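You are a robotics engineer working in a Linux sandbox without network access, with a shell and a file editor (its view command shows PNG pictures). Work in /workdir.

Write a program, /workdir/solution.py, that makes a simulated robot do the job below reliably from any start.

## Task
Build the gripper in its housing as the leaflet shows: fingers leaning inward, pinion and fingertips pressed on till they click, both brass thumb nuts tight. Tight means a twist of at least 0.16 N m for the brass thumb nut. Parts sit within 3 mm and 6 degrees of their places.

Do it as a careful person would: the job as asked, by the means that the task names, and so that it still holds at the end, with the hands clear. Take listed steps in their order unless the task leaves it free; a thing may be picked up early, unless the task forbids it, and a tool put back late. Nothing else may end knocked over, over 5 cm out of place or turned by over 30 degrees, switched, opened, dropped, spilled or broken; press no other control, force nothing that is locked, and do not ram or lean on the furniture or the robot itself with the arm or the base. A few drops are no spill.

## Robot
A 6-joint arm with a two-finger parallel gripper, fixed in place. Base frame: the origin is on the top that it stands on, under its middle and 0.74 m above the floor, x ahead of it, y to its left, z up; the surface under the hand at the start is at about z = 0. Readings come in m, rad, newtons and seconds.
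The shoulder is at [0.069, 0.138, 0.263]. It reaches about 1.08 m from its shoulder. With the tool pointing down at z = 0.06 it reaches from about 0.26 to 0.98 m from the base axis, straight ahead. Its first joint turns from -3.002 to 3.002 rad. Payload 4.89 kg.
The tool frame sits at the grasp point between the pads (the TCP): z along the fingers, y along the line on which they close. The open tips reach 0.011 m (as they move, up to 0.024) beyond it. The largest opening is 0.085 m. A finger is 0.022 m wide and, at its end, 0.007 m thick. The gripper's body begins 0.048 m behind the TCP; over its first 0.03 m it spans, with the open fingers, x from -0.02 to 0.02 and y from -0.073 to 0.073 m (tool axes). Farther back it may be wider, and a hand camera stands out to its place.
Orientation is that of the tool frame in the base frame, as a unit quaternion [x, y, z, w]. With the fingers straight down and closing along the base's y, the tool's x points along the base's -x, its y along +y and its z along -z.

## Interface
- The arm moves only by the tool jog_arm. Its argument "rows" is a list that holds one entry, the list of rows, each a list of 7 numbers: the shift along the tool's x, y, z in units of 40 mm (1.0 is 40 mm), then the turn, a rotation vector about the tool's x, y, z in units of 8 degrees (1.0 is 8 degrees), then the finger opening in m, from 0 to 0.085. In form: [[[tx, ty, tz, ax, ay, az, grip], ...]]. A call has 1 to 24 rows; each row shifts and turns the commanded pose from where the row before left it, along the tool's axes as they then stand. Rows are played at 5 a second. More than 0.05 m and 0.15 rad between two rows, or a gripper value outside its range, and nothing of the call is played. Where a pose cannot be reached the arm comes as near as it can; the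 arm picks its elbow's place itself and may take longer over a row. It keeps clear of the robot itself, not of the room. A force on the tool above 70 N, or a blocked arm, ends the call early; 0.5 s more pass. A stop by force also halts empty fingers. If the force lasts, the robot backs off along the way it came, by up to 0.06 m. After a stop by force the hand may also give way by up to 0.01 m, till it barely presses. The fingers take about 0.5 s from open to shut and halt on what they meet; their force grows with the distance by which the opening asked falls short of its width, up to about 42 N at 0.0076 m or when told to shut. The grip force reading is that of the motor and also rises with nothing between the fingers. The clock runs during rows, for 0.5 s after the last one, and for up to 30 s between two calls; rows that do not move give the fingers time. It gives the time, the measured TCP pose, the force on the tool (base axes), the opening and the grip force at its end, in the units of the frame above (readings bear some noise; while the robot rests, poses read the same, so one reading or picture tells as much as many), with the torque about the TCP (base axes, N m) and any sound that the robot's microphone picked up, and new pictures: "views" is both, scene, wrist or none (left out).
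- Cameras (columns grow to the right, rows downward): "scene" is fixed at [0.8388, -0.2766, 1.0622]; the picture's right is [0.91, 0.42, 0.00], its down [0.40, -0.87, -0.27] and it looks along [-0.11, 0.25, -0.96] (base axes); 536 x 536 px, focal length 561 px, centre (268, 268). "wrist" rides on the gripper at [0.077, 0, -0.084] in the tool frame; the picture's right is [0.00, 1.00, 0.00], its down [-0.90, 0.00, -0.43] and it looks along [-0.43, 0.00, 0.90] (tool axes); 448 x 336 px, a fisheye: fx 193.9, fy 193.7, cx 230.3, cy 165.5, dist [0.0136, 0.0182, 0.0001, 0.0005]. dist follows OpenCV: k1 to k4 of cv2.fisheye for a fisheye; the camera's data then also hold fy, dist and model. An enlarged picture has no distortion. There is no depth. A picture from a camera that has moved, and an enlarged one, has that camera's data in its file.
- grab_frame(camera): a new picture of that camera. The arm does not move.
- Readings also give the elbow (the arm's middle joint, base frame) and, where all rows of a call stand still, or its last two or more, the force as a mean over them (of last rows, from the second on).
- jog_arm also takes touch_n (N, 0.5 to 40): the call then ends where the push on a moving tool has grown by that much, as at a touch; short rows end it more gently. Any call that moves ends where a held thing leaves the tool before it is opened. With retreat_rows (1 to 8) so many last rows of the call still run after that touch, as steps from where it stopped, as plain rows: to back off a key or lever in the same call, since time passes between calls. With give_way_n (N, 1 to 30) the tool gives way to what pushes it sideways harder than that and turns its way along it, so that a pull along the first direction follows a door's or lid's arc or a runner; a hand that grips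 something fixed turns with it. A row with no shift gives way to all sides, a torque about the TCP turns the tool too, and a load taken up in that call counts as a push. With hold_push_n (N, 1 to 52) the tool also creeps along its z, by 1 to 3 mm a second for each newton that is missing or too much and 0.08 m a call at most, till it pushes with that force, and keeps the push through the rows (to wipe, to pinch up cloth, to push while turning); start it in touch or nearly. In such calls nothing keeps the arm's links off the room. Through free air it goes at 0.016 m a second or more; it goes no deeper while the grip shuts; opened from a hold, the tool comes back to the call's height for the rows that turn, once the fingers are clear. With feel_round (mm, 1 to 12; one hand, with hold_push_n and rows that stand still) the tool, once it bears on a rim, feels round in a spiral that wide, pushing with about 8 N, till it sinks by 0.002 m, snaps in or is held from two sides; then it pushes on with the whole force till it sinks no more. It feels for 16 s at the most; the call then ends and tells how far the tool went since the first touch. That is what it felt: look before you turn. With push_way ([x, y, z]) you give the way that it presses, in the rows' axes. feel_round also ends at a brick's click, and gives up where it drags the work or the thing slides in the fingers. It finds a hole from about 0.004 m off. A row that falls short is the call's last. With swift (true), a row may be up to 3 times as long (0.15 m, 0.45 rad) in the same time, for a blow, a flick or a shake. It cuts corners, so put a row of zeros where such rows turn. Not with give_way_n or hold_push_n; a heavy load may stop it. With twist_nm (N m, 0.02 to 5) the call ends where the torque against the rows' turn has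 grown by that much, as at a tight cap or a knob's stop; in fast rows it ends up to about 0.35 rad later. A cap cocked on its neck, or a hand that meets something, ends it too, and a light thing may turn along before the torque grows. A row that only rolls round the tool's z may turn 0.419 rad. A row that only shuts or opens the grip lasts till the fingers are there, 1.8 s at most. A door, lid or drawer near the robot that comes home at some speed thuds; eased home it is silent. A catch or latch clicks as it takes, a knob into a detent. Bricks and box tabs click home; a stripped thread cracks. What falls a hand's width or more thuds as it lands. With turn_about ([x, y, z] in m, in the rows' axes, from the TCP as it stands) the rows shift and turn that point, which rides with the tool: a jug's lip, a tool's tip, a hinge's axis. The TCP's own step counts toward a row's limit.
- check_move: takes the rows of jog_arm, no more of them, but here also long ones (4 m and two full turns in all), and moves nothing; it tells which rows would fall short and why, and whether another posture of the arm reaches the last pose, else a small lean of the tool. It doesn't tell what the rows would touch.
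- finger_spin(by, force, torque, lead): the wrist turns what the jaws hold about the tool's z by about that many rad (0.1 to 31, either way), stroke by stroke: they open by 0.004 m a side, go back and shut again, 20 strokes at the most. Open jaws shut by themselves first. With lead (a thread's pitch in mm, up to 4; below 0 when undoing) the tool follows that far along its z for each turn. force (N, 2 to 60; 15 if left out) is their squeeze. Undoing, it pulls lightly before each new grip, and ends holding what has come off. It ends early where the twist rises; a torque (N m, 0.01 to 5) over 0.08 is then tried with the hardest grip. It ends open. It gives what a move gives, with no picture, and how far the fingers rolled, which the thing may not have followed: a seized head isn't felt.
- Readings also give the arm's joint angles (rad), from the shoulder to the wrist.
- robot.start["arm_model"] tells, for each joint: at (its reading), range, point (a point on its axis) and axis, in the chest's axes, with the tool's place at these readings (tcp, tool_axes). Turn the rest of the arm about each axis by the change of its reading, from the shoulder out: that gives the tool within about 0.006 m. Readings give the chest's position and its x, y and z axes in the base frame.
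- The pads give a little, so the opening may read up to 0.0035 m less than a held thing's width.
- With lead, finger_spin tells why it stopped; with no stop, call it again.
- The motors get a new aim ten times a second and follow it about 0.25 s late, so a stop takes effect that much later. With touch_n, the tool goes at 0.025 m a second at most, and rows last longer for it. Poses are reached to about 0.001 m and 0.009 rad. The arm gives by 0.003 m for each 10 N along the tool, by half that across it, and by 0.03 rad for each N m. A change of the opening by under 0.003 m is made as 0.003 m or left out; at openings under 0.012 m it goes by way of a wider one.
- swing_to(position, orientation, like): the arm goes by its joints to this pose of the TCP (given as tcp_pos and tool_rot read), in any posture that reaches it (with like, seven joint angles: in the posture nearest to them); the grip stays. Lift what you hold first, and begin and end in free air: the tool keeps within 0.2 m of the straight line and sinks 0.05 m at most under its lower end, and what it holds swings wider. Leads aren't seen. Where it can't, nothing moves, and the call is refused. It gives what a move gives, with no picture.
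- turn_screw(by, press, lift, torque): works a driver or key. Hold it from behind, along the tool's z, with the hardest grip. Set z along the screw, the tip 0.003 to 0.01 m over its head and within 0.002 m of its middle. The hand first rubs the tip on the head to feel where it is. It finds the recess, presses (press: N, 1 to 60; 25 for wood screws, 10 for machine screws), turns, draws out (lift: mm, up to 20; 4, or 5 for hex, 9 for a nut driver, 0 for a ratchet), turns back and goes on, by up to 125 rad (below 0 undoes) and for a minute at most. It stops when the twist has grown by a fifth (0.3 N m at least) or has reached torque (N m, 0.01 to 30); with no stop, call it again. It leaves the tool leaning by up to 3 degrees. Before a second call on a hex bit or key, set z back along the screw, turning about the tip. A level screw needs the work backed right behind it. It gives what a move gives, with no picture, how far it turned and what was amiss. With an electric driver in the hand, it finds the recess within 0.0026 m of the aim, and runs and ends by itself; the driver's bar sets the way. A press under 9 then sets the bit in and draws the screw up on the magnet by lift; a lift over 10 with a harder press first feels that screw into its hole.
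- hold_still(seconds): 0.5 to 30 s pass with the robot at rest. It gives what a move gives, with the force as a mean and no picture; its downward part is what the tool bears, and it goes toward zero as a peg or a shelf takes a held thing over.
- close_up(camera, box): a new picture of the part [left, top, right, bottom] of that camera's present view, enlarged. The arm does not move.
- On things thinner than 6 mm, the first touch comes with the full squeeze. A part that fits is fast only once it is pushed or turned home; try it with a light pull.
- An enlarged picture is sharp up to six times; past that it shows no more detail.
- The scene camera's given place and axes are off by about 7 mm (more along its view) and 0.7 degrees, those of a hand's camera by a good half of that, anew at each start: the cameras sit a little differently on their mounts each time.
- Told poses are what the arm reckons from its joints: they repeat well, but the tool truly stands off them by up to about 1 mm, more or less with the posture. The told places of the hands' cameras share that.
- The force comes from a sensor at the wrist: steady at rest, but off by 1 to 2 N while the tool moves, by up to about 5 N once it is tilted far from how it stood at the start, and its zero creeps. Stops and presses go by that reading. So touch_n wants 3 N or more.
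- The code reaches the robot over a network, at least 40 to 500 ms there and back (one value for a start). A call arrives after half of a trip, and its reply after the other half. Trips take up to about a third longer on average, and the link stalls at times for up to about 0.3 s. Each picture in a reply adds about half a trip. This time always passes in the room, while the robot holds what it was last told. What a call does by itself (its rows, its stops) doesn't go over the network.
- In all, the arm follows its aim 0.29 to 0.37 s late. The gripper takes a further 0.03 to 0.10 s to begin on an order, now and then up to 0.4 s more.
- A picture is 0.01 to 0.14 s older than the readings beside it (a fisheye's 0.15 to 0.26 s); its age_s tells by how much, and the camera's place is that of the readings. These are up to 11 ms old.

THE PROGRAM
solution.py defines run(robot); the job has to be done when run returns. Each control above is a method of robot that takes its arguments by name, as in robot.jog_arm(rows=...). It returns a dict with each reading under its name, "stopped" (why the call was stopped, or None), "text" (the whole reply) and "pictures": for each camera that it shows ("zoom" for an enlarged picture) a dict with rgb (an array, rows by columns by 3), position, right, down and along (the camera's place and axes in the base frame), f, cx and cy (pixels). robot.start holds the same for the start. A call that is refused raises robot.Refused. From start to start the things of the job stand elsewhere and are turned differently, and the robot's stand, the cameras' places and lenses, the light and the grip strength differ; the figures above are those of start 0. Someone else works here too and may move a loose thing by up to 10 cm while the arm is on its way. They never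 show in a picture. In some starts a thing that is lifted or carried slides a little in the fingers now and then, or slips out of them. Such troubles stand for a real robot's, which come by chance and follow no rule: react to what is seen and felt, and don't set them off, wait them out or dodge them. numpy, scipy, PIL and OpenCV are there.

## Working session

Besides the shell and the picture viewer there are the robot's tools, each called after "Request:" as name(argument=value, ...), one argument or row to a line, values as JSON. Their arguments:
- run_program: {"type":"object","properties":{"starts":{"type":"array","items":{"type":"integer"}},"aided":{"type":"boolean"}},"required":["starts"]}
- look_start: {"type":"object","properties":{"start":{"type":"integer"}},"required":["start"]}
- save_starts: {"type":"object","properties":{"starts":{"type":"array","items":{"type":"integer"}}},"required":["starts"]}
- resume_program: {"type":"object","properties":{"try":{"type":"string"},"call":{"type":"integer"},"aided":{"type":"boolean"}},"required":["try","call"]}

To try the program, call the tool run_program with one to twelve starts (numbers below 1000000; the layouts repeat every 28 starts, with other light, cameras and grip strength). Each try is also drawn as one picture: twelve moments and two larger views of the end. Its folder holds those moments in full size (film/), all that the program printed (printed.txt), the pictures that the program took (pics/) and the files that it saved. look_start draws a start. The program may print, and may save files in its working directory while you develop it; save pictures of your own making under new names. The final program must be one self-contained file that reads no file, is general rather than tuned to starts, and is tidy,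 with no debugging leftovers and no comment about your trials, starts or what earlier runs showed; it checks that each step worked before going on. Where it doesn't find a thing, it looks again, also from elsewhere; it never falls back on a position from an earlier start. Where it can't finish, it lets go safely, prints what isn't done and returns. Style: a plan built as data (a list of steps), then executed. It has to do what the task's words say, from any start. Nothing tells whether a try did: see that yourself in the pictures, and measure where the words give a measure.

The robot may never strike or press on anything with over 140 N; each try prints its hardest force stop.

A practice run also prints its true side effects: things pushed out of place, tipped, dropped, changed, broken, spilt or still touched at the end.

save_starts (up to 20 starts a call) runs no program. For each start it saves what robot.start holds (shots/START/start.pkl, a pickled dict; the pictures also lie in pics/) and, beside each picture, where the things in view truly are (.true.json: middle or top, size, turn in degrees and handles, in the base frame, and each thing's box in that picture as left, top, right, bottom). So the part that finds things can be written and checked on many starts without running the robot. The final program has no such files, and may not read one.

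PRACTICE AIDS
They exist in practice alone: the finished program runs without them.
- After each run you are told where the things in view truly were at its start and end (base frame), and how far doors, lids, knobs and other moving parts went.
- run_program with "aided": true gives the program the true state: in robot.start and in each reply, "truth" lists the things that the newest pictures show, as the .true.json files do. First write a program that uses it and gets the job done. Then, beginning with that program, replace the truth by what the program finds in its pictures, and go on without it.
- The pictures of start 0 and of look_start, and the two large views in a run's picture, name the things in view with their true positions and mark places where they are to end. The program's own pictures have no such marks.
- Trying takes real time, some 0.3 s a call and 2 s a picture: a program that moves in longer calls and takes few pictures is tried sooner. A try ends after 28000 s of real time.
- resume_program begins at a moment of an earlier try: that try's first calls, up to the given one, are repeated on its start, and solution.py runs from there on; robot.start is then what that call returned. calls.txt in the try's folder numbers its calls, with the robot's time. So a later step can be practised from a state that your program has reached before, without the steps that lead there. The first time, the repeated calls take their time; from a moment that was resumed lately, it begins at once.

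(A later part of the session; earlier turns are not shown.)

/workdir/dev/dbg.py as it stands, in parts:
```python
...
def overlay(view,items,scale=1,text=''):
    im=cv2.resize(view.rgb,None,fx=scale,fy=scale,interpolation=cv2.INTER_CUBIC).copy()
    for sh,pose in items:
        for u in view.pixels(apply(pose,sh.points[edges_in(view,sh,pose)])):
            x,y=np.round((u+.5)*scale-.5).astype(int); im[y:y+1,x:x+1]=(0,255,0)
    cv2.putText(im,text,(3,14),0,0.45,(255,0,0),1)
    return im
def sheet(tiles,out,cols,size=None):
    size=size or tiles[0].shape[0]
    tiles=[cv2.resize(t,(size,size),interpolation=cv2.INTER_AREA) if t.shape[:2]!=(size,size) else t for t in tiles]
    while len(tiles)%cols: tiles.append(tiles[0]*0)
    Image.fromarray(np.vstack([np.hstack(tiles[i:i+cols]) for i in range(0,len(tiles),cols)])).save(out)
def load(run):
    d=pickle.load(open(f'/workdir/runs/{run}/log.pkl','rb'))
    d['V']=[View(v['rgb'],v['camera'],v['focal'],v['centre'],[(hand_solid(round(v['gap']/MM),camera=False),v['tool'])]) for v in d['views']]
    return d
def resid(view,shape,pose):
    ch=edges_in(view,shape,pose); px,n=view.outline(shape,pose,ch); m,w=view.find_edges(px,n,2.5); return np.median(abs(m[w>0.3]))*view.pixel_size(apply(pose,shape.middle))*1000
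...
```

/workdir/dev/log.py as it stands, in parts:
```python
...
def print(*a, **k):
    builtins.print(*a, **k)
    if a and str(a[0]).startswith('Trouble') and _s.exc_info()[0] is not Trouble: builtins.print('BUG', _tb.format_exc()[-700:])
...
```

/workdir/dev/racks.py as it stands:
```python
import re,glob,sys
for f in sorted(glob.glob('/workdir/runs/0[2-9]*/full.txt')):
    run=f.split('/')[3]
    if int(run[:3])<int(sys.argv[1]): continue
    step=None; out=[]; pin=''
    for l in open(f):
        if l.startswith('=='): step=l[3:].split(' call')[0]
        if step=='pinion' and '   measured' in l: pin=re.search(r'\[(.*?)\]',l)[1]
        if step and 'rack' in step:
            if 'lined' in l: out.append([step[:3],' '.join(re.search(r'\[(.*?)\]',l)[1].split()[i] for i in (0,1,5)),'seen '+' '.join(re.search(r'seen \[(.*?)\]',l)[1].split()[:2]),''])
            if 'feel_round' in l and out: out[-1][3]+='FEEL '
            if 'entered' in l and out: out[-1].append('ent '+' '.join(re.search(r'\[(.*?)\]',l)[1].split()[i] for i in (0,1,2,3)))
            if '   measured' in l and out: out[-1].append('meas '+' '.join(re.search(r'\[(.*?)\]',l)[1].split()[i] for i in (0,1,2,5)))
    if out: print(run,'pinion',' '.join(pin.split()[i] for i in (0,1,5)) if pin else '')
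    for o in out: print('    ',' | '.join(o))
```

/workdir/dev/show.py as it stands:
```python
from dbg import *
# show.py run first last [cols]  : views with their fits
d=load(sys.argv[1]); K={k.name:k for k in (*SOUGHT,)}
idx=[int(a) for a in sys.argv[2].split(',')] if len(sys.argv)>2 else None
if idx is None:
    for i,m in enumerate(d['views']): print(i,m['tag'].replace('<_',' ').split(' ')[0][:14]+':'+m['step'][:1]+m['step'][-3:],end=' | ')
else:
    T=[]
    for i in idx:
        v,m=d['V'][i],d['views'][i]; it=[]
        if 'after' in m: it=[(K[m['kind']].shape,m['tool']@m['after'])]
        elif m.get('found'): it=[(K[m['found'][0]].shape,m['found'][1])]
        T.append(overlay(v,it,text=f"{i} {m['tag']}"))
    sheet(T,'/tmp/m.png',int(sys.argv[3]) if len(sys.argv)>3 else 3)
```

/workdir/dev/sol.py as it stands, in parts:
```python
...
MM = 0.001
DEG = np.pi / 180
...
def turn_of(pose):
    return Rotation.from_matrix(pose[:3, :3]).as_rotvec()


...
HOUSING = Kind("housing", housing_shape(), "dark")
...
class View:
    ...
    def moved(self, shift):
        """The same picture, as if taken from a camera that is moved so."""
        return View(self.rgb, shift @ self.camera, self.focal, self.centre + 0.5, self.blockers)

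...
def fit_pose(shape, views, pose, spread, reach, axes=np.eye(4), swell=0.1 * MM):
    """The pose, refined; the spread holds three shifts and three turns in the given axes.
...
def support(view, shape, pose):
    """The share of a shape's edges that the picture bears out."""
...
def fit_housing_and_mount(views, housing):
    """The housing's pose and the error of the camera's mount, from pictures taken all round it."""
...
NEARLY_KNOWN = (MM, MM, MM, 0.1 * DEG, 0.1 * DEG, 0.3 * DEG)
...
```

```bash
cd /workdir && python dev/racks.py 30; sed -n '/^def housing_shape/,$p' src/10_shapes.py
```

```text
030_start28 pinion -0.45 0.27 0.09
     fir | 0.14 -0.25 0.03 | seen 0.07 0.3 |  | ent 1.05 -0.34 1.42 -0.02 | meas 0.84 0.63 0.45 -0.12
     sec | 0.06 -0.01 -0.07 | seen -0.09 0.45 |  | ent -0.29 0.19 0.66 -0.37 | meas 0.03 -0.61 0.17 0.03
030_start39 pinion 0.31 0.64 -0.26
     fir | 0.15 -0.11 0.27 | seen 0.18 0.06 |  | ent 0.07 0.34 0.71 -0.05 | meas 0.99 0.12 0.32 -0.24
030_start45 pinion -0.12 0.01 -0.32
     fir | -0.16 0.17 -0.16 | seen 0.16 -0.5 |  | ent 0.35 0.34 0.27 -0.01 | meas -0.54 0.29 0.33 -0.24
     sec | -0.22 0.15 0.06 | seen 0.09 -0.11 |  | ent -0.35 0.38 0.98 -0.32 | meas -0.07 -0.05 0.59 -0.06
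030_start51 pinion -0.22 0.4 -0.07
     fir | 0.16 -0.36 0.19 | seen 0.37 -0.04 |  | ent 0.13 -0.8 0.68 0. | meas -0.02 0.5 0.41 0.
     sec | -0.22 -0. 0.18 | seen -0.05 -0.42 |  | ent 0.06 0.24 0.81 -0.02 | meas -0.36 -0.35 0.11 0.08
031_start39 pinion 0.61 -0.07 0.07
     fir | -0.34 0.26 0.02 | seen 0.47 0.06 |  | ent -0.16 0.42 0.42 -0.16 | meas 0.84 -0.38 0.34 0.05
     sec | -0.3 -0.09 -0.03 | seen 0.52 0.13 |  | ent 0.72 0.23 0.97 -0.07 | meas -0.44 -0.53 0.39 0.08
035_start30 pinion 0.46 0.13 0.35
     fir | -0.38 -0.06 0.13 | seen 0.21 -0.43 | FEEL  | ent 1.02 -1.03 0.76 0.29 | meas 1.31 -0.21 0.47 -0.11
     sec | 0.21 0.11 -0.08 | seen -0.23 -0.69 |  | ent 0.58 0.76 0.61 -0.34 | meas 0.33 -0.36 0.27 -0.16
037_start57 pinion -0.41 0.29 -0.25
     fir | -0.15 -0.26 0.25 | seen 0.04 -1.15 |  | ent -0.26 0.29 -0.28 -0.06 | meas 0.71 0.04 0.52 -0.04
     sec | -0.13 -0.08 0.12 | seen -0.26 -0.34 |  | ent -0.04 -0.58 1.03 -0.17 | meas -1.11 -0.4 0.39 -0.1
037_start59 pinion 0.62 0.22 -2.1
     fir | -0.06 -0.47 0.18 | seen 0.23 0.37 |  | ent 0.36 0.58 0.9 -0.03 | meas -0.31 0.66 0.52 -0.43
     sec | -0.68 -0.33 -0.11 | seen 0.08 0.33 | FEEL  | ent 0.22 0. 0.61 0.64 | meas -0.31 0.16 0.51 -0.29
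037_start60 pinion 0.37 0.52 0.16
     fir | -0.47 0.17 0.09 | seen -0.72 0.39 |  | ent -1.06 -0.77 -0.21 -0.26 | meas -0.36 -0.36 -0.07 0.06
     sec | 0.31 0.44 -0.19 | seen -0.34 0.2 |  | ent 0.21 0.42 -0.38 0.15 | meas -0.81 -0.29 -0.08 0.56
037_start61 pinion -0.69 0.23 -0.05
     fir | -0.4 0.2 -0.05 | seen 0.13 -0.09 | FEEL  | ent -0.36 0.44 -0.62 -0.76 | meas 0.5 0.13 -0.69 -0.08
     sec | -0.16 0.12 -0.08 | seen 0.04 -0.27 | FEEL  | ent -0.1 -0.02 -0.13 -0.17 | meas -1.01 -0.42 -0.2 -0.12
038_start62 pinion -0.57 0.06 -0.15
     fir | -0.46 -0.26 -0.05 | seen 0.08 0.39 |  | ent -0.11 -0.31 0.11 0.53 | meas 0.87 0.35 0.23 -0.22
     sec | -0.24 0.34 -0.14 | seen -0.17 -0.42 | FEEL  | ent 1.92 2.35 0.24 0.06 | meas 1.33 2.36 0.61 -2.27 | meas -0.58 0.04 0.52 -0.44
038_start63 pinion 0.08 -0.61 0.2
     fir | -0.23 0.37 -0.02 | seen -0.09 0.39 |  | ent -0.41 -0.86 0.14 -0.27 | meas -0.14 -0.05 0.3 0.04
     sec | -0.04 0.05 -0.13 | seen -0.46 0.33 |  | ent -0.04 0.29 0.27 -0.14 | meas -0.44 -0.55 -0.07 0.06
038_start65 pinion 0.43 0.25 -0.48
     fir | 0.3 0.22 -0.09 | seen 0. -0.1 |  | ent 0.48 0.44 -0.66 -0.22 | meas 0.76 -0.25 0.07 -0.09
     sec | 0.12 0. 0.25 | seen 0.42 -0.45 |  | ent -0.57 -0.4 0.69 -0. | meas -1.12 0.33 0.03 -0.22
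038_start66 pinion 0.65 -0.13 -0.32
     fir | 0.17 -0.13 0.3 | seen -0.29 0.57 | FEEL  | ent 1.58 -1.54 0.41 0.23 | meas 1.13 -0.13 0.29 -0.01
     sec | -0.05 0.12 -0.18 | seen -0.46 0.55 |  | ent 0.1 0.45 0.68 -0.24 | meas -0.04 -0.58 -0.08 0.51
041_start63 pinion -0.05 -0.69 0.26
     fir | -0.19 -0.06 0.37 | seen 0.09 0.79 |  | ent -0.1 -0.85 0.64 -0.12 | meas 0.39 0.38 0.26 -0.14
     sec | -0.11 -0.32 0.24 | seen -0.43 0.39 | FEEL  | ent -0.85 0.06 1.35 -3.63 | meas -1.32 -2.01 5.76 0.92
     sec | 0.12 -0.24 -0.09 | seen -0.45 0.55 | FEEL  | ent -0. 0.89 1.26 -4.42 | meas -0.29 -0.37 3.81 0.31
     sec | 0. 0.05 -0.06 | seen -0.67 0.45 | FEEL  | ent 1.34 0.39 -0.68 0.16 | meas 0.66 -0.56 0.17 0.25
042_start68 pinion 0.17 0.47 -0.34
     fir | 0.19 -0.19 0.17 | seen 0.57 0.56 |  | ent 0.35 -0.02 0.55 0.02 | meas 0.46 -0.02 0.53 0.28
     sec | -0.05 0.08 0.24 | seen -0.55 0.51 |  | ent -0.34 -0.11 0.02 0.14 | meas -0.95 -0.06 -0.29 -0.09
042_start69 pinion 0.27 -0.2 -0.09
     fir | 0.23 -0.19 0.3 | seen -0.3 -0. |  | ent 0.38 0.47 0.5 0.01 | meas 0.47 0.01 0.12 -0.36
     sec | 0.01 0.15 0.22 | seen 0.26 -0.26 |  | ent -0.29 -0.55 -0.08 0.05 | meas -0.56 0.45 0.07 -0.31
042_start70 pinion 0.43 0.3 -0.13
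     fir | -0.3 -0.09 -0.06 | seen -0.11 0.71 |  | ent -0.45 -0.47 0.72 -0.21 | meas -0.48 0.58 -0.26 -0.16
     sec | 0.13 0.34 0.04 | seen 0.14 0.28 |  | ent -0.49 0.24 -0.07 -0.23 | meas -0.27 -0.06 0.1 -0.03
042_start71 pinion -0.02 -0.37 0.16
     fir | -0.06 0.06 -0.13 | seen -0.29 0.34 |  | ent 0.76 -0.62 -0.19 -0.21 | meas -0.15 -0.76 0.83 0.09
     sec | 0.16 -0.36 0.34 | seen -0.46 0.15 |  | ent -0.17 0.72 -0.19 0.17 | meas 0.03 0.5 0.36 -0.06
043_start72 pinion -0.41 0.62 0.16
     fir | 0.17 -0.19 0.14 | seen -0.31 0.38 |  | ent -0.38 -0.2 0.46 -0.06 | meas -0.43 0.46 0.2 0.3
     sec | -0.22 -0.36 0.01 | seen 0.32 0.38 | FEEL  | ent 1.15 1.19 1.6 -0.85 | meas 1.16 -0.45 7.18 0.17
     sec | -0.15 0.25 -0.34 | seen 0.4 0.35 | FEEL 
     sec | 0.05 -0.11 -0.23 | seen 0.23 0.23 | FEEL 
043_start74 pinion -0.46 -0.17 -0.
     fir | -0.34 -0.07 -0.03 | seen -0.09 0.12 |  | ent -0.09 0.15 -0.1 0.31 | meas 0.49 0.55 0.39 -0.15
     sec | -0.02 0.49 -0.19 | seen 0.6 0.07 |  | ent 0.43 -0.01 0.73 -0.08 | meas -0.39 -0.25 0.36 0.43
043_start75 pinion -0.28 -0.38 0.18
     fir | -0.24 0.62 -0.05 | seen -0.76 1.34 | FEEL  | ent -0.9 0.53 -0.25 0.06 | meas -0.72 0.21 -0.55 0.07
     sec | -0.02 -0.09 0.28 | seen -1. -0.86 | FEEL 
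     sec | 0.25 -0.08 0.14 | seen -1.03 -0.9 | FEEL 
     sec | 0.04 0.05 0.09 | seen -0.91 -0.88 | FEEL 
     sec | -0.06 0.21 -0.07 | seen -1.08 -0.86 | FEEL 
     sec | 0.31 0.24 -0.04 | seen -0.75 -0.99 | FEEL 
     sec | -0.55 -0.1 0.35 | seen -0.9 -0.72 | FEEL 
     sec | 0.28 0.1 0.02 | seen -1.02 -0.73 | FEEL  | ent -0.27 1.93 -0.6 -0.9 | meas -0.69 1.29 -0.22 0.69
043_start76 pinion 0.71 0.18 0.35
     fir | -0.23 0.14 -0.13 | seen -0.34 0.54 |  | ent 0.79 -0.27 0.2 -0.31 | meas 0.06 0.63 0.25 -0.17
     sec | -0.61 0.4 0.18 | seen 0.47 0.14 | FEEL  | ent -2.13 0.46 1.97 -2.56 | meas -0.71 -4.17 3.21 0.48
     sec | 0.12 0.44 -0.03 | seen 0.42 0.04 | FEEL  | ent -0.94 1.12 1.98 -3.63 | meas 0.02 -1.39 5.62 1.08
     sec | 0.19 0.51 -0.16 | seen 0.23 0.22 |  | ent -0.7 0.66 1.03 0.29 | meas 0.35 -0.49 0.23 0.35
043_start77 pinion -0.39 -0.38 0.37
     fir | 0.02 0.07 -0.17 | seen 0.24 -0.21 |  | ent 0.24 0.09 0.37 0.01 | meas -0.21 -0.27 0.56 -0.11
     sec | -0.48 -0.62 -0.38 | seen -0.23 -0.46 |  | ent -0.91 0.4 0.52 0.09 | meas 0. 0.73 0.77 -0.01
def housing_shape():
    """Origin on the table under the pinion's axis; the servo's pocket lies toward +x."""
    pieces = [box(-46.1, -10.4, -10.3, 10.3, 27.3, 46.7), box(30.4, 46.1, -10.3, 10.3, 27.3, 46.7),
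              box(-10.4, 30.4, -10.3, 10.3, 27.3, 32.2), rod(45.3, 0, 6, sides=36)]
    for s in (1, -1):
        pieces += [box(-75.9, 75.9, s * 31.8, s * 34.9, 27.3, 80.1),
                   box(-75.9, 75.9, s * 16.6, s * 31.8, 27.3, 70.3),
                   box(s * 46.1, s * 75.9, -16.6, 16.6, 27.3, 70.3),
                   box(-46.1, 46.1, s * 10.3, s * 16.6, 27.3, 46.7),
                   box(-13.8, 13.8, s * 34.9, s * 56.8, 63.1, 80.1),
                   rod(3, 80.1, 90.6, s * 46, 12) + ring(2.1, 92.6, s * 46, 12)]
    return Shape(pieces, spacing=1.2)


def servo_shape():
    outline = (-9.9, 29.9, -9.8, 9.8)
    pieces = [box(*outline, 0, 35.7), rod(3, 37.9, 42.6) + ring(2.25, 44)]
    return Shape(pieces, belt(*outline, 10) + belt(*outline, 26.4))


def pinion_shape():
    """Eighteen teeth, with a gap on the x axis and so a tooth on the y axis."""
    flank = ((15.1, 1.75), (18.1, 1.3), (19.85, 0.53))
    tooth = [(x, s * y, z) for x, y in flank for s in (1, -1) for z in (0, 9)]
    teeth = [apply(spin((10 + 20 * i) * DEG), tooth) for i in range(18)]
    return Shape([rod(15.6, 0, 9, sides=36)] + teeth, loop(ring(3.3, 9), EZ) + loop(ring(3.3, 0), -EZ))


def rack_shape():
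    """Origin under the post; the toothed bar runs along +x."""
    pieces = [box(-8, 75, -30.9, -20.5, 0, 8.1), box(-8, 8, -20.5, 10, 0, 8.1),
              box(-6, 6, -5, 5, 8.1, 30.1) + rect(-4.9, 4.9, -3.9, 3.9, 32.2)]
    flank = ((2.27, -20.5), (0.72, -16.2))
    for x in 12.15 + 2 * np.pi * np.arange(10):
        pieces.append([(x + s * half, y, z) for half, y in flank for s in (1, -1) for z in (0, 8.1)])
    return Shape(pieces)


def cover_shape():
    corner = [(15.8 + 10.1 * np.cos(a), 46.8 + 10.1 * np.sin(a)) for a in np.linspace(0, np.pi / 2, 5)]
    plate = [(i * x, j * y, z) for x, y in corner for i in (1, -1) for j in (1, -1) for z in (0, 5)]
    holes = [line for y in (46, -46) for z, normal in ((5, EZ), (0, -EZ))
             for line in loop(ring(3.75, z, y), normal)]
    return Shape([plate, box(-12.7, 12.7, -7.8, 7.8, 5, 17.1)], holes)


def nut_shape():
    bore = loop(ring(3.3, 13.1), EZ) + loop(ring(3.3, 0), -EZ)
    return Shape([rod(10.85, 4, 13.1, sides=32), ring(8, 0, sides=32) + ring(10, 4, sides=32)],
                 bore + loop(ring(10, 4), -EZ))


def finger_shape():
    """Origin at the mouth of the socket; the finger leans toward +x."""
    foot, knee = (rect(-9.15, 9.15, -8.35, 8.35, z) for z in (1.2, 26))
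    head = rect(2.7, 17.1, -8.35, 8.35, 55) + [(17.1, -8.35, 44.5), (17.1, 8.35, 44.5)]
    pieces = [rounded(foot + knee, 1.2), rounded(knee + head, 1.2),
              box(6.1, 14.1, -5, 5, 56.2, 63.2) + rect(7.1, 13.1, -4, 4, 64.1)]
    return Shape(pieces, loop(rect(-6.4, 6.4, -5.4, 5.4, 0), -EZ))


def tip_shape():
    """Origin at the mouth of the socket; both x faces are ribbed."""
    ribs = [((s * 8.25, -6.5, z), (s * 8.25, 6.5, z), s * EX) for s in (1, -1) for z in (12.5, 16, 19.5)]
    pieces = [box(-7.7, 7.7, -9.2, 9.2, 0, 8.8), rounded(box(-6.6, 6.6, -7.9, 7.9, 10.5, 21.3), 1.6)]
    return Shape(pieces, loop(rect(-4.6, 4.6, -5.5, 5.5, 0), -EZ) + ribs)


def leaflet_shape():
    """Origin at the middle of its lower edge; it leans back toward +y, with a ruled frame on its face."""
    up = unit(np.array([0, 134, 265.0]))
    rules = [((-201, v), (201, v)) for v in (7, 93.5, 180, 266)]
    rules += [((u, 7 if u % 201 == 0 else 93.5), (u, 266)) for u in (-201, -100.5, 0, 100.5, 201)]
    lines = [(*(u * EX + v * up for u, v in rule), np.cross(EX, up)) for rule in rules]
    return Shape([rect(-210, 210, 0, 1, 0) + rect(-210, 210, 134, 135, 265)], lines, spacing=3)
```

```bash
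cd /workdir/dev && cat dbg.py; python show.py 043_start75 57,68,72,81,87,135 3
```

```text
import pickle, numpy as np, cv2, json, time, sys
from PIL import Image
from sol import *
np.set_printoptions(precision=2,suppress=True,linewidth=170)
def overlay(view,items,scale=1,text=''):
    im=cv2.resize(view.rgb,None,fx=scale,fy=scale,interpolation=cv2.INTER_CUBIC).copy()
    for sh,pose in items:
        for u in view.pixels(apply(pose,sh.points[edges_in(view,sh,pose)])):
            x,y=np.round((u+.5)*scale-.5).astype(int); im[y:y+1,x:x+1]=(0,255,0)
    cv2.putText(im,text,(3,14),0,0.45,(255,0,0),1)
    return im
def sheet(tiles,out,cols,size=None):
    size=size or tiles[0].shape[0]
    tiles=[cv2.resize(t,(size,size),interpolation=cv2.INTER_AREA) if t.shape[:2]!=(size,size) else t for t in tiles]
    while len(tiles)%cols: tiles.append(tiles[0]*0)
    Image.fromarray(np.vstack([np.hstack(tiles[i:i+cols]) for i in range(0,len(tiles),cols)])).save(out)
def load(run):
    d=pickle.load(open(f'/workdir/runs/{run}/log.pkl','rb'))
    d['V']=[View(v['rgb'],v['camera'],v['focal'],v['centre'],[(hand_solid(round(v['gap']/MM),camera=False),v['tool'])]) for v in d['views']]
    return d
def resid(view,shape,pose):
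    ch=edges_in(view,shape,pose); px,n=view.outline(shape,pose,ch); m,w=view.find_edges(px,n,2.5); return np.median(abs(m[w>0.3]))*view.pixel_size(apply(pose,shape.middle))*1000
KINDS=(SERVO,PINION,RACK,COVER,NUT,FINGER,TIP)
def truth(layout):
    tr={}
    for c in('scene','wrist'):
        for x in json.load(open(f'/workdir/shots/{layout%28}/pics/000_{c}.true.json'))['things']: tr[x['name'],tuple(x['centre'])]=x
    return list(tr.values())
NAME={'servo':SERVO,'toothed rack':RACK,'gripper finger':FINGER,'cover plate':COVER,'pinion':PINION,'fingertip':TIP,'brass thumb nut':NUT,'roller':ROLLER}
def true_thing(x,off=0):
    k=NAME[x['name']]; rest=k.rests[1 if x['tilt']>45 else 0]
    p=spin((x['yaw']+off)*DEG)@rest; m=apply(p,k.shape.middle)
    return Thing(k,frame((x['centre'][0]-m[0],x['centre'][1]-m[1],x['foot_top_z'][0]))@p)
```

View /tmp/m.png

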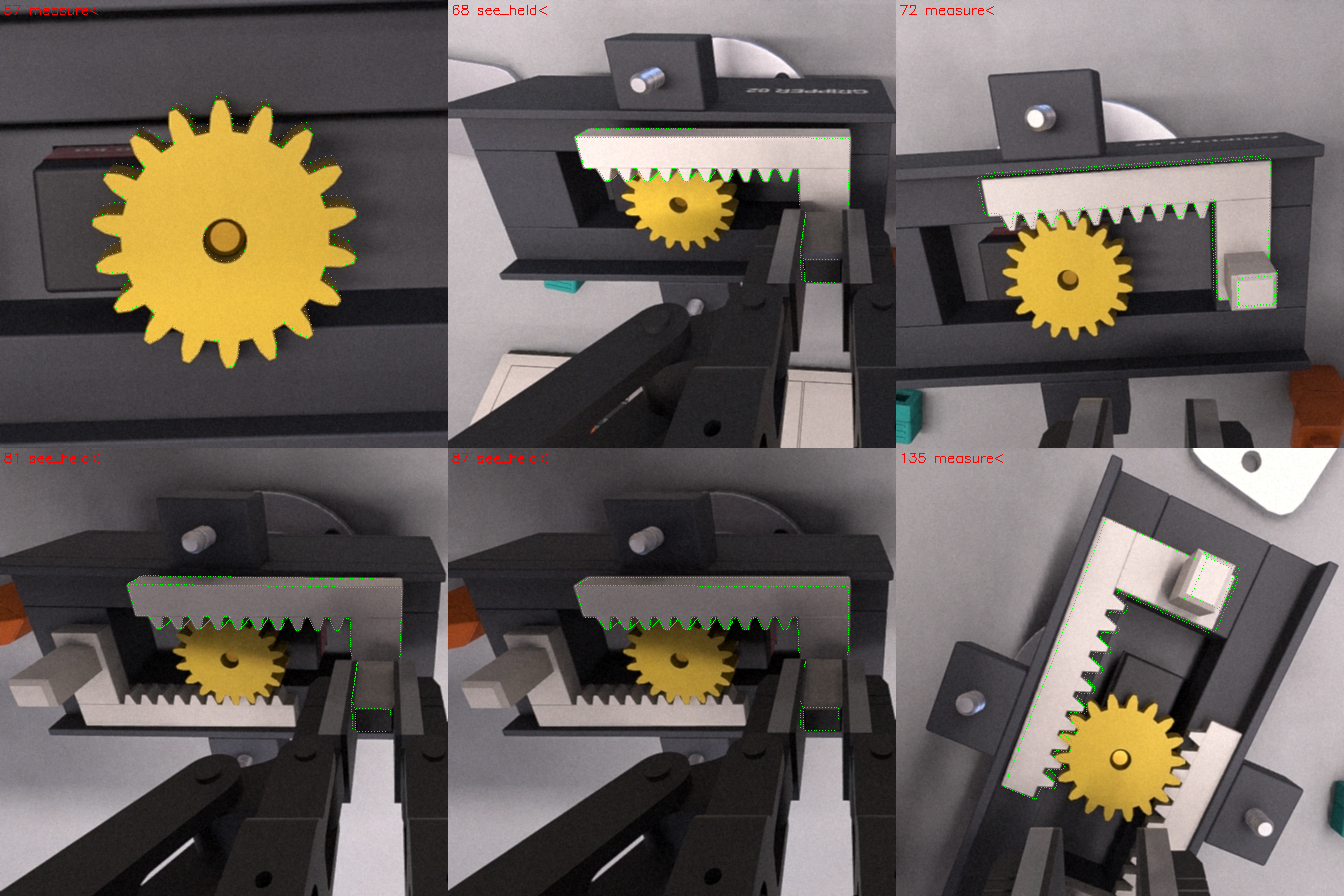

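```bash
cd /workdir && grep -H "^housing" runs/04[23]*/full.txt runs/03[78]*/full.txt | cut -c6-200; cat src/30_vision.py
```

```text
042_start68/full.txt:housing [ 760.33 -120.59    1.21   -0.01   -0.      0.59] mount [-1.27 -1.29  3.39 -0.09  0.41 -0.41]
042_start69/full.txt:housing [ 451.82 -552.63   -0.01    0.02   -0.    -45.35] mount [-2.25  1.06 -2.52 -0.15  0.31 -0.03]
042_start70/full.txt:housing [ 664.49 -339.38   -0.8     0.      0.02  -44.42] mount [ 1.75 -1.    9.51  0.16  0.25 -0.38]
042_start71/full.txt:housing [ 664.72 -410.42    1.15   -0.     -0.    -44.61] mount [ 2.08  3.67 -9.59 -0.2   0.18 -0.05]
043_start72/full.txt:housing [279.02 639.63  -0.26  -0.01   0.   -89.54] mount [ 0.26  1.77  2.61  0.06  0.36 -0.64]
043_start74/full.txt:housing [ 736.6  -340.6    -0.03    0.     -0.01  -44.77] mount [ 0.98 -0.79 -0.69 -0.14  0.04 -0.54]
043_start75/full.txt:housing [ 664.3  -339.15   -0.38    0.01    0.    -43.83] mount [ 3.81  4.8   1.28  0.18  0.35 -1.18]
043_start76/full.txt:housing [ 735.89 -338.8     0.06    0.01   -0.    -44.62] mount [ 3.25  0.12 -1.81  0.59  0.26 -0.26]
043_start77/full.txt:housing [229.98 690.6    0.42   0.    -0.01 -90.34] mount [-1.47 -0.56  1.4   0.43  0.23  0.08]
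037_start57/full.txt:housing [ 664.92 -340.12   -0.31   -0.      0.01  -45.75] mount [ 5.32 -1.41 -5.23 -0.08 -0.02  0.44]
037_start59/full.txt:housing [ 759.31 -119.66   -0.63    0.01    0.01   -0.11] mount [-0.93 -2.48 -4.55 -0.04 -0.19 -0.02]
037_start60/full.txt:housing [ 665.18 -410.72    0.2     0.01    0.    -44.46] mount [ 1.41 -4.42 -3.86 -0.34  0.12  0.16]
037_start61/full.txt:housing [710.52 129.56   0.06   0.     0.01  -0.21] mount [ 0.63  4.26 -8.66 -0.02  0.16 -0.09]
038_start62/full.txt:housing [ 230.12 -711.29    0.46    0.     -0.01  -90.06] mount [-2.7  -0.26 -1.56 -0.14 -0.22 -0.18]
038_start63/full.txt:housing [ 664.74 -409.83   -0.03    0.01    0.02  -44.77] mount [ 0.51  0.16  6.31  0.1   0.31 -0.04]
038_start65/full.txt:housing [ 594.17 -410.68    0.47   -0.02   -0.    -45.25] mount [-0.24 -1.62 -2.8  -0.06 -0.08  0.35]
038_start66/full.txt:housing [ 665.47 -338.06   -0.76    0.01    0.01  -44.41] mount [-2.42  3.78  3.52  0.31 -0.03 -0.95]
# ---------------------------------------------------------------- pictures

VIVID = ("orange", "teal")  # nothing else near a part of such a colour is likely to have it


def camera_pose(picture):
    pose = axes_frame(picture["right"], picture["down"], picture["along"], picture["position"])
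    return frame(pose[:3, 3], turn_of(pose))


def hidden(eye, points, bodies):
    """Which points lie behind one of the bodies (shape, pose)."""
    behind = np.zeros(len(points), bool)
    for shape, pose in bodies:
        back = inv(pose)
        behind |= shape.hides(apply(back, eye), apply(back, points), 0.5 * MM)
    return behind


class View:
    """An undistorted picture, its camera, and the bodies (shape, pose) that may be in the way."""

    def __init__(self, rgb, camera, focal, centre, blockers=()):
        self.rgb, self.camera, self.focal = rgb, camera, focal
        self.centre = np.array(centre, float) - 0.5
        self.eye = camera[:3, 3]
        self.blockers = list(blockers)
        self.smooth = cv2.GaussianBlur(rgb.astype(np.float32), (0, 0), 0.8)

    def pixels(self, points):
        local = (points - self.eye) @ self.camera[:3, :3]
        return self.centre + self.focal * local[..., :2] / np.maximum(local[..., 2:], 1e-3)

    def point_at(self, pixel, height):
        """The point at this height that the pixel shows."""
        ray = self.camera[:3, :3] @ [*(pixel - self.centre), self.focal]
        return self.eye + ray * (height - self.eye[2]) / min(ray[2], -1e-3)

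    def pixel_size(self, point):
        return (point - self.eye) @ self.camera[:3, 2] / self.focal

    def shows(self, points):
        """Which points are in the picture and not behind a blocker."""
        pixels = self.pixels(points)
        shown = ((pixels > 3) & (pixels < np.array(self.rgb.shape[1::-1]) - 4)).all(1)
        return shown & ~hidden(self.eye, points, self.blockers)

    def among(self, bodies):
        """The same picture, with more bodies that may be in the way."""
        view = copy(self)
        view.blockers = self.blockers + bodies
        return view

    def moved(self, shift):
        """The same picture, as if taken from a camera that is moved so."""
        return View(self.rgb, shift @ self.camera, self.focal, self.centre + 0.5, self.blockers)

    def outline(self, shape, pose, chosen):
        """The pixels of these edge points, and the edges' normals there."""
        pixels = self.pixels(apply(pose, shape.points[chosen]))
        ahead = self.pixels(apply(pose, shape.points[chosen] + 0.1 * MM * shape.along[chosen]))
        return pixels, unit(ahead - pixels)[:, ::-1] * (1, -1)

    def read(self, pixels, image=None):
        pixels = np.asarray(pixels, np.float32).reshape(len(pixels), -1, 2)
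        return cv2.remap(self.smooth if image is None else image, pixels, None,
                         cv2.INTER_LINEAR, borderMode=cv2.BORDER_REPLICATE)

    def find_edges(self, pixels, normals, reach):
        """How far along each normal the likeliest edge lies, and a weight for it."""
        steps = np.arange(-np.ceil(reach) - 2, np.ceil(reach) + 3)
        lines = pixels[:, None] + normals[:, None] * steps[:, None]
        along = normals[:, None, ::-1] * (1, -1)
        profile = sum(self.read(lines + along * side) for side in (-1.5, 0, 1.5)) / 3
        slope = norm(profile[:, 2:] - profile[:, :-2], axis=2) / 2
        before, here, after = slope[:, :-2], slope[:, 1:-1], slope[:, 2:]
        steps = steps[2:-2]
        merit = (here >= before) * (here >= after) * np.sqrt(here) * np.exp(-(steps / reach) ** 2)
        best = np.arange(len(pixels)), merit.argmax(1)
        curve = np.minimum(before[best] - 2 * here[best] + after[best], -1e-6)
        offsets = steps[best[1]] + np.clip((before[best] - after[best]) / (2 * curve), -0.5, 0.5)
        return offsets, (merit[best] > 0) * np.clip((here[best] - 1.5) / 6, 0, 1)

    @cached_property
    def grain(self):
        """The edges' directions as complex numbers of doubled angle, up to 1 in size."""
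        dx, dy = (cv2.Sobel(self.smooth, -1, *order, scale=1 / 8) for order in ((1, 0), (0, 1)))
        xx, xy, yy = (cv2.GaussianBlur((a * b).sum(2), (0, 0), 1)
                      for a, b in ((dx, dx), (dx, dy), (dy, dy)))
        return (xx - yy + 2j * xy) / (xx + yy + 4 * np.median(xx + yy) + 25)

    def overhead(self, point, half_width, step):
        """The surroundings of a point, as if the camera looked straight down."""
        size = 2 * int(half_width / step) + 1
        focal = (self.eye[2] - point[2]) / step
        camera = axes_frame(EX, -EY, -EZ, self.eye)
        grid = np.mgrid[:size, :size].transpose(2, 1, 0) - size // 2
        places = point + step * grid @ np.array([EX, -EY])
        blur = 0.4 * step / self.pixel_size(point)
        rgb = self.read(self.pixels(places), cv2.GaussianBlur(self.rgb, (0, 0), blur))
        return View(rgb, camera, focal, size / 2 - (point - self.eye)[:2] * (1, -1) / step)

    @cached_property
    def colours(self):
        """For each colour of the parts, which pixels may be of it."""
        hue, depth, light = cv2.cvtColor(self.smooth, cv2.COLOR_RGB2HSV).transpose(2, 0, 1)
        hue = (hue + 20) % 360 - 20
        ground = np.percentile(light, 70)
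        vivid = (depth > 0.4) & (light > 25)
        yellow = ((depth > 0.3) | ((depth > 0.1) & (light > 235))) & (light > 25) & (hue > 31) & (hue < 70)
        glare = light > max(235, (ground + 255) / 2)
        black = (light < 0.65 * ground) & (depth < 0.55)
        return {"orange": vivid & (hue > 9) & (hue < 31),
                "yellow": yellow,
                "brass": yellow | glare,
                "teal": vivid & (hue > 150) & (hue < 195),
                "black": black,
                "dark": black | (vivid & (hue < 9)),
                "grey": (depth < 0.33) & (light > 0.3 * ground)}

    def cover_mask(self, bodies, margin):
        """The pixels that the bodies cover, grown by so many pixels."""
        mask = np.zeros(self.rgb.shape[:2], np.uint8)
        for shape, pose in bodies:
            for piece in shape.pieces:
                pixels = np.clip(self.pixels(apply(pose, piece)), -5000, 5000)
                cv2.fillConvexPoly(mask, cv2.convexHull(pixels.round().astype(np.int32)), 1)
        return cv2.dilate(mask, np.ones((2 * margin + 1,) * 2, np.uint8)) > 0


def edges_in(view, shape, pose):
    chosen = shape.edges_seen(apply(inv(pose), view.eye))
    return chosen[view.shows(apply(pose, shape.points[chosen]))]


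def fit_edges(shape, views, place, spread, reach, rounds=8):
    """Find the numbers x for which the shape at place(x, view) lies on the views' edges.

    Each number is expected within its spread of zero; reach is how far off
    the edges may be at first.
    """
    spread = np.array(spread, float)
    x = np.zeros(len(spread))
    for reach in np.geomspace(reach, 0.4 * MM, rounds):
        slopes, misses, weights, scales = [], [], [], []
        for view in views:
            pose = place(x * spread, view)
            chosen = edges_in(view, shape, pose)
            if len(chosen) < 10:
                continue
            pixels, normals = view.outline(shape, pose, chosen)
            span = max(2.0, reach / view.pixel_size(apply(pose, shape.middle)))
            miss, weight = view.find_edges(pixels, normals, span)
            moved = [view.pixels(apply(place((x + 0.01 * step) * spread, view), shape.points[chosen]))
                     for step in np.eye(len(x))]
            slopes.append(((np.array(moved) - pixels) * normals).sum(2).T / 0.01)
            misses.append(miss)
            weights.append(0.2 * weight)
            scales.append(np.full(len(miss), span / 3))
        if not slopes:
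            break
        slope, miss, weight, scale = map(np.concatenate, (slopes, misses, weights, scales))
        change = np.zeros(len(x))
        for _ in range(5):
            trusted = slope.T * weight / (1 + ((slope @ change - miss) / scale) ** 2) ** 2
            change = np.linalg.solve(trusted @ slope + np.eye(len(x)), trusted @ miss - x)
        x += change
    return x * spread


def fit_pose(shape, views, pose, spread, reach, axes=np.eye(4), swell=0.1 * MM):
    """The pose, refined; the spread holds three shifts and three turns in the given axes.

    The shape may seem larger or smaller by about the swell, so that its size tells little of its distance.
    """
    pivot, basis = apply(pose, shape.middle), axes[:3, :3]

    def place(x, _):
        grown = frame(-x[6] * shape.middle) @ np.diag([1 + x[6]] * 3 + [1])
        return nudged(pose, pivot, np.r_[basis @ x[:3], basis @ x[3:6]]) @ grown

    x = fit_edges(shape, views, place, (*spread, swell / shape.radius), reach)
    return place(np.r_[x[:6], 0], None)


def counter_grain(pixels, normals, blur):
    """The conjugate of the grain that these edges would give in a picture with this much blur."""
    tree = KDTree(pixels)
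    pairs = tree.sparse_distance_matrix(tree, 2.5 * blur, output_type="ndarray")
    weights = np.exp(-0.5 * (pairs["v"] / blur) ** 2)
    sums = np.zeros(len(pixels), np.complex64)
    np.add.at(sums, pairs["i"], (weights * (normals @ (1, -1j))[pairs["j"]] ** 2).astype(np.complex64))
    return sums / np.bincount(pairs["i"], weights).astype(np.float32)


def support(view, shape, pose):
    """The share of a shape's edges that the picture bears out."""
    facing = shape.edges_seen(apply(inv(pose), view.eye), 900)
    chosen = facing[view.shows(apply(pose, shape.points[facing]))]
    if len(chosen) < 20:
        return 0.0
    pixels, normals = view.outline(shape, pose, chosen)
    slack = max(0.8, 0.3 * MM / view.pixel_size(apply(pose, shape.middle)))
    miss, weight = view.find_edges(pixels, normals, 2 * slack)
    columns, rows = pixels.round().astype(int).T
    wanted = counter_grain(pixels, normals, 1.6)
    aligned = (abs(np.angle(view.grain[rows, columns] * wanted)) < 50 * DEG) | (abs(wanted) < 0.3)
    on_edge = (abs(miss) < slack) & (weight > 0) & aligned
    return on_edge.mean() * min(1.0, len(chosen) / len(facing) / 0.4)


def silhouette_match(view, thing):
    """How far a part's silhouette and the patch of its colour are the same, from 0 to 1."""
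    near = view.cover_mask([thing.body], int(4 * MM / view.pixel_size(thing.middle)) + 1)
    covered, coloured = view.cover_mask([thing.body], 0), view.colours[thing.kind.colour] & near
    return (covered & coloured).sum() / max(1, (covered | coloured).sum())


def likeness(view, kind, pose):
    """How well edges and colours bear out a part on the table, from 0 to 1."""
    skin = kind.shape.skin_seen(apply(inv(pose), view.eye))
    skin = skin[view.shows(apply(pose, skin))]
    columns, rows = view.pixels(apply(pose, skin)).round().astype(int).T
    coloured = view.colours[kind.colour][rows, columns].sum() / max(1, len(rows))
    top = view.colours["brass"][rows, columns][skin[:, 2] > kind.brass_top * MM]
    share = min(1.0, coloured / 0.7) * (0.6 if top.size and not top.any() else 1)
    if kind.colour in VIVID:
        margin = int(1.5 * MM / view.pixel_size(pose[:3, 3])) + 1
        fringe = view.cover_mask([(kind.shape, pose)], 2 * margin) & ~view.cover_mask([(kind.shape, pose)], margin)
        share *= max(0.6, 1 - 1.5 * (view.colours[kind.colour] & fringe).sum() / max(1, fringe.sum()))
    return share * support(view, kind.shape, pose)


ON_TABLE = (10 * MM, 10 * MM, 0.05 * MM, 1e-5, 1e-5, 10 * DEG)


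class Grain:
    """The grain round a point as seen from above, for trying a shape at all shifts up to some radius."""

    def __init__(self, view, shape, middle, radius, step):
        self.shape, self.shifts = shape, int(radius / step) + 1
        slant = norm(middle - view.eye) / (view.eye[2] - middle[2])
        self.top = view.overhead(middle, radius + 1.15 * slant * shape.radius + 3 * step, step)
        self.windows = sliding_window_view(self.top.grain.astype(np.complex64), (2 * self.shifts + 1,) * 2)
        self.blur = 1.6 * max(1, view.pixel_size(middle) / step)

    def scores(self, pose, most):
        """How well so many of the shape's edge points go with the grain, for each shift in rows and columns."""
        chosen = self.shape.edges_seen(apply(inv(pose), self.top.eye), most)
        pixels, normals = self.top.outline(self.shape, pose, chosen)
        columns, rows = np.clip(pixels.round().astype(int) - self.shifts, 0, len(self.windows) - 1).T
        wanted = counter_grain(pixels, normals, self.blur)
        return np.tensordot(wanted, self.windows[rows, columns], 1).real / abs(wanted).sum()


def guesses_for(view, kind, rest, near, radius, sweep):
    """The poses of this rest, within the radius of a point, that go best with the picture's grain."""
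    shape = kind.shape
    step = (shape.radius + 0.022) / 65
    grain = Grain(view, shape, near + apply(rest, shape.middle)[2] * EZ, radius, step)
    fold = kind.fold if abs(rest[2, 2]) > 0.99 else 1
    half = min(sweep, np.pi / fold)
    found = []
    for yaw in np.linspace(-half, half, int(half * shape.radius / step / 1.25) + 2)[:-1]:
        pose = frame(near, yaw * EZ) @ rest
        scores = grain.scores(pose, 170 + 30 * fold)
        row, column = np.subtract(np.unravel_index(scores.argmax(), scores.shape), grain.shifts)
        found.append((scores.max(), frame((step * column, -step * row, 0)) @ pose))
    least = max(0.12, 0.75 * max(score for score, _ in found))
    peaks = [(score, pose) for i, (score, pose) in enumerate(found)
             if score >= max(least, found[i - 1][0], found[(i + 1) % len(found)][0])]
    peaks.sort(key=lambda peak: -peak[0])
    return [fit_pose(shape, [view], pose, ON_TABLE, 2.5 * step) for _, pose in peaks[:4]]


def match(view, kind, near, radius, rests, sweep=np.pi, thorough=False):
    """The likeliest part of this kind on the table within the radius of a point; odd rests count for less.

    A thorough match, for a close picture, also tries the best poses a little shifted and a quarter turned.
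    """
    def judged(pose):
        usual = any(kind.lies_like(pose, rest) for rest in kind.rests[:kind.usual])
        thing = Thing(kind, pose, likeness(view, kind, pose) * (1 if usual else 0.9))
        silhouette = silhouette_match(view, thing) if thorough and kind.colour in VIVID else 1
        # A pose that accounts for more edges is the likelier one.
        merits[thing] = thing.support * len(edges_in(view, kind.shape, pose)) ** 0.2 * silhouette ** 2
        return thing

    merits = {}
    by_rest = [[judged(pose) for pose in guesses_for(view, kind, rest, near, radius, sweep)] for rest in rests]
    if thorough:
        leaders = sorted((max(things, key=merits.get) for things in by_rest if things), key=merits.get)
        rivals = [*product(sorted(merits, key=merits.get)[-4:], [0]), *product(leaders[-4:], [np.pi / 2])]
        for (rival, turn), x, y in product(rivals, *[(-1.2 * MM, 0, 1.2 * MM)] * 2):
            pose = nudged(rival.pose, rival.middle, (x, y, 0, 0, 0, turn))
            judged(fit_pose(kind.shape, [view], pose, ON_TABLE, 1.2 * MM))
    return max(merits, key=merits.get, default=Thing(kind, frame(near), 0.0))


def places_of_colour(views, kind, points):
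    """Those of the points that lie amid the part's colour in the pictures."""
    shares = []
    for view in views:
        width = int(kind.shape.radius / view.pixel_size(points.mean(0))) + 1
        coloured = cv2.blur(view.colours[kind.colour].astype(np.float32), (width, width))
        columns, rows = np.clip(view.pixels(points), 0, len(coloured) - 1).astype(int).T
        shares.append(coloured[rows, columns])
    share = np.mean(shares, 0)
    return points[share >= 0.6 * min(share.max(), 0.6)]


def guesses_askew(views, kind, near, reach):
    """The poses, any way up and with the middle within reach (x, y, z) of a point, that go best with the grain."""
    shape = kind.shape
    step = shape.radius / 22
    grid = np.stack(np.meshgrid(*(np.arange(-far, far, 1.2 * step) for far in reach)), -1).reshape(-1, 3)
    points = places_of_colour(views, kind, near + grid)
    near, grains, lookups = points.mean(0), [], []
    for view in views:
        rays, to_near = points - view.eye, near - view.eye
        shifts = rays[:, :2] * to_near[2] / rays[:, 2:] - to_near[:2]
        grains.append(Grain(view, shape, near, abs(shifts).max(), step))
        lookups.append(tuple((shifts[:, ::-1] * (-1, 1) / step).round().astype(int).T + grains[-1].shifts))
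    found = []
    for leaning, yaw in product(kind.leanings, np.arange(0, 360, 9) * DEG):
        pose = frame(near, yaw * EZ) @ leaning
        scores = sum(grain.scores(pose, 110)[lookup] for grain, lookup in zip(grains, lookups))
        found.append((scores.max(), frame(points[scores.argmax()], yaw * EZ) @ leaning))
    poses = []
    for _, pose in sorted(found, key=lambda guess: -guess[0]):
        if not any(are_alike(kind, pose, other) for other in poses):
            poses.append(pose)
        if len(poses) == 30:
            return poses
    return poses


def are_alike(kind, pose, other):
    turns = np.einsum("nij,ij->n", (pose @ kind.twins)[:, :3, :3], other[:3, :3])
    near = norm(apply(pose, kind.shape.middle) - apply(other, kind.shape.middle)) < kind.shape.radius / 4
    return near and turns.max() > 1 + 2 * np.cos(14 * DEG)


def match_askew(views, kind, poses, misfit):
    """The likeliest part in several pictures, refined from these poses; misfit tells how far one is from resting."""
    shape = kind.shape
    spread = (*[0.2 * shape.radius] * 3, *[10 * DEG] * 3)

    def refined(pose, reach):
        pose = fit_pose(shape, views, pose, spread, reach * shape.radius)
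        doubt = np.interp(misfit(Thing(kind, pose)), (1.5 * MM, 5 * MM), (1, 0.5))
        return Thing(kind, pose, doubt * np.mean([likeness(view, kind, pose) for view in views]))

    things = [refined(pose, 0.12) for pose in poses]
    for _ in range(2):
        things.sort(key=lambda thing: -thing.support)
        things += [refined(nudged(rival.pose, rival.middle, np.r_[0, 0, 0, 6 * DEG * turn]), 0.06)
                   for rival in things[:3] for turn in (*np.eye(3), *-np.eye(3))]
    return max(things, key=lambda thing: thing.support)


def clusters(evidence, width, least, most=12):
    """The pixels round which the evidence is thickest, in windows of this width."""
    evidence = evidence.astype(np.float32)
    width = max(3, int(width))
    for _ in range(most):
        density = cv2.blur(evidence, (width, width), borderType=cv2.BORDER_CONSTANT)
        if density.max() < least:
            return
        row, column = np.unravel_index(density.argmax(), density.shape)
        top, left = max(0, row - width // 2), max(0, column - width // 2)
        window = evidence[top:row + width // 2 + 1, left:column + width // 2 + 1]
        yield np.argwhere(window).mean(0)[::-1] + (left, top)
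        window[:] = 0


def spots_for(view, kind, table):
    """Points on the table that may hold such a part: its colour, near edges of several directions."""
    scale = view.pixel_size(view.point_at(view.centre, table))
    window = (int(0.016 / scale) | 1,) * 2
    free = ~view.cover_mask(view.blockers, 4)
    grain = view.grain * (abs(view.grain) > 0.35) * free
    channels = cv2.blur(np.dstack([abs(grain), grain.real, grain.imag]), window)
    busy = (channels[..., 0] - norm(channels[..., 1:], axis=2) > 0.06).astype(np.uint8)
    evidence = view.colours[kind.colour] & free & (cv2.dilate(busy, np.ones(window)) > 0)
    height = kind.shape.middle[2]
    for pixel in clusters(evidence, 2 * kind.shape.radius / scale, 0.08):
        yield view.point_at(pixel, table + height) - height * EZ


def find_housing(view):
    """The likeliest housing among the dark things on a light ground."""
    width = 0.11 / view.pixel_size(view.point_at(view.centre, 0))
    light = view.smooth.max(2)
    ground = cv2.morphologyEx(light, cv2.MORPH_CLOSE, np.ones((int(width),) * 2, np.uint8))
    spots = (view.point_at(pixel, 0.06) * (1, 1, 0) for pixel in clusters(light < 0.65 * ground, width, 0.3, 6))
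    return max((match(view, HOUSING, spot, 0.04, HOUSING.rests[:1]) for spot in spots),
               key=lambda thing: thing.support, default=Thing(HOUSING, frame(), 0.0))


def find_leaflet(view, housing):
    """The likeliest leaflet behind a housing in this pose."""
    facing = spin(turn_of(housing)[2]) @ LEAFLET.rests[0]
    return match(view, LEAFLET, apply(housing, (0, 0.24, 0)), 0.1, [facing], 25 * DEG)


def fit_housing_and_mount(views, housing):
    """The housing's pose and the error of the camera's mount, from pictures taken all round it."""
    pivot = apply(housing, HOUSING.shape.middle)

    def place(x, view):
        return view.camera @ inv(frame(x[6:9], x[9:])) @ inv(view.camera) @ nudged(housing, pivot, x[:6])

    spread = (5 * MM, 5 * MM, 0.3 * MM, 0.03 * DEG, 0.03 * DEG, 2 * DEG, *[4 * MM] * 3, *[0.5 * DEG] * 3)
    x = fit_edges(HOUSING.shape, views, place, spread, 8 * MM, 14)
    if np.median([support(view, HOUSING.shape, place(x, view)) for view in views]) < 0.4:
        raise Trouble("the pictures of the housing do not agree")
    return nudged(housing, pivot, x[:6]), frame(x[6:9], x[9:])
```

```bash
cd /workdir/dev && cat > t30.py <<'EOF'
from dbg import *
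import glob,os
def six(p): return np.r_[p[:3, 3] / MM, turn_of(p) / DEG]
for run in sys.argv[1:]:
    d=load(run); H,E=d['H'],d['E']
    idx=[i for i,m in enumerate(d['views']) if m['tag'].startswith('calibrate')]
    V=[d['V'][i].moved(d['V'][i].camera@E@inv(d['V'][i].camera)) for i in idx]
    print(run,len(idx),six(H),six(E))
    print('  support',np.array([support(v,HOUSING.shape,H) for v in V]),'resid',np.array([resid(v,HOUSING.shape,H) for v in V]))
    H2,E2=fit_housing_and_mount(V,H)
    print('  again',six(inv(H)@H2),six(E2))
    for v in V:
        p=fit_pose(HOUSING.shape,[v],H,NEARLY_KNOWN,1.5*MM); print('     ',six(inv(H)@p))
    sheet([overlay(v,[(HOUSING.shape,H)]) for v in V],'/tmp/m.png',3)
EOF
timeout 300 python t30.py 043_start76 043_start72 043_start75
```

```text
043_start76 6 [ 735.89 -338.8     0.06    0.01   -0.    -44.62] [ 3.25  0.12 -1.81  0.59  0.26 -0.26]
  support [0.92 0.78 0.9  0.82 0.84 0.8 ] resid [0.06 0.09 0.09 0.1  0.09 0.1 ]
  again [0.   0.01 0.02 0.   0.   0.07] [-0.03  0.04 -0.01  0.01  0.02 -0.06]
      [ 0.01 -0.01  0.03  0.01 -0.04 -0.02]
      [-0.06  0.02  0.03  0.01  0.01  0.  ]
      [ 0.08 -0.04 -0.04  0.    0.02 -0.02]
      [ 0.06  0.06 -0.05  0.01 -0.    0.04]
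      [-0.05  0.02  0.22 -0.    0.02  0.02]
      [-0.06  0.07  0.1   0.01 -0.04  0.01]
043_start72 7 [279.02 639.63  -0.26  -0.01   0.   -89.54] [ 0.26  1.77  2.61  0.06  0.36 -0.64]
  support [0.8  0.81 0.83 0.91 0.87 0.81 0.85] resid [0.15 0.09 0.09 0.05 0.13 0.14 0.16]
  again [ 0.02  0.   -0.07 -0.01 -0.01  0.2 ] [-0.13  0.03  0.08  0.01  0.08 -0.19]
      [ 0.23 -0.1   0.08 -0.02  0.01 -0.  ]
      [-0.08  0.05 -0.07  0.03 -0.06 -0.03]
      [-0.1   0.04  0.01 -0.01 -0.02  0.02]
      [-0.01  0.01  0.02 -0.    0.03 -0.01]
      [ 0.03 -0.09  0.01  0.02 -0.01  0.02]
      [ 0.1  -0.01 -0.2   0.05 -0.04 -0.01]
      [-0.12  0.19  0.14  0.01  0.02  0.03]
043_start75 7 [ 664.3  -339.15   -0.38    0.01    0.    -43.83] [ 3.81  4.8   1.28  0.18  0.35 -1.18]
  support [0.93 0.65 0.63 0.9  0.86 0.83 0.87] resid [0.07 0.24 0.31 0.1  0.09 0.12 0.09]
  again [ 0.01 -0.01 -0.08  0.01  0.    0.28] [-0.08 -0.12  0.07 -0.02  0.1  -0.27]
      [ 0.01  0.   -0.14  0.02 -0.04 -0.06]
      [ 0.04  0.26 -0.33 -0.07  0.01 -0.04]
      [-0.09 -0.29 -0.26 -0.03  0.01 -0.06]
      [ 0.12  0.11  0.28  0.02  0.02 -0.06]
      [ 0.05 -0.01  0.01  0.01  0.02  0.03]
      [-0.13  0.01  0.11 -0.02  0.05  0.03]
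      [ 0.1   0.1   0.23  0.02 -0.03 -0.01]
```

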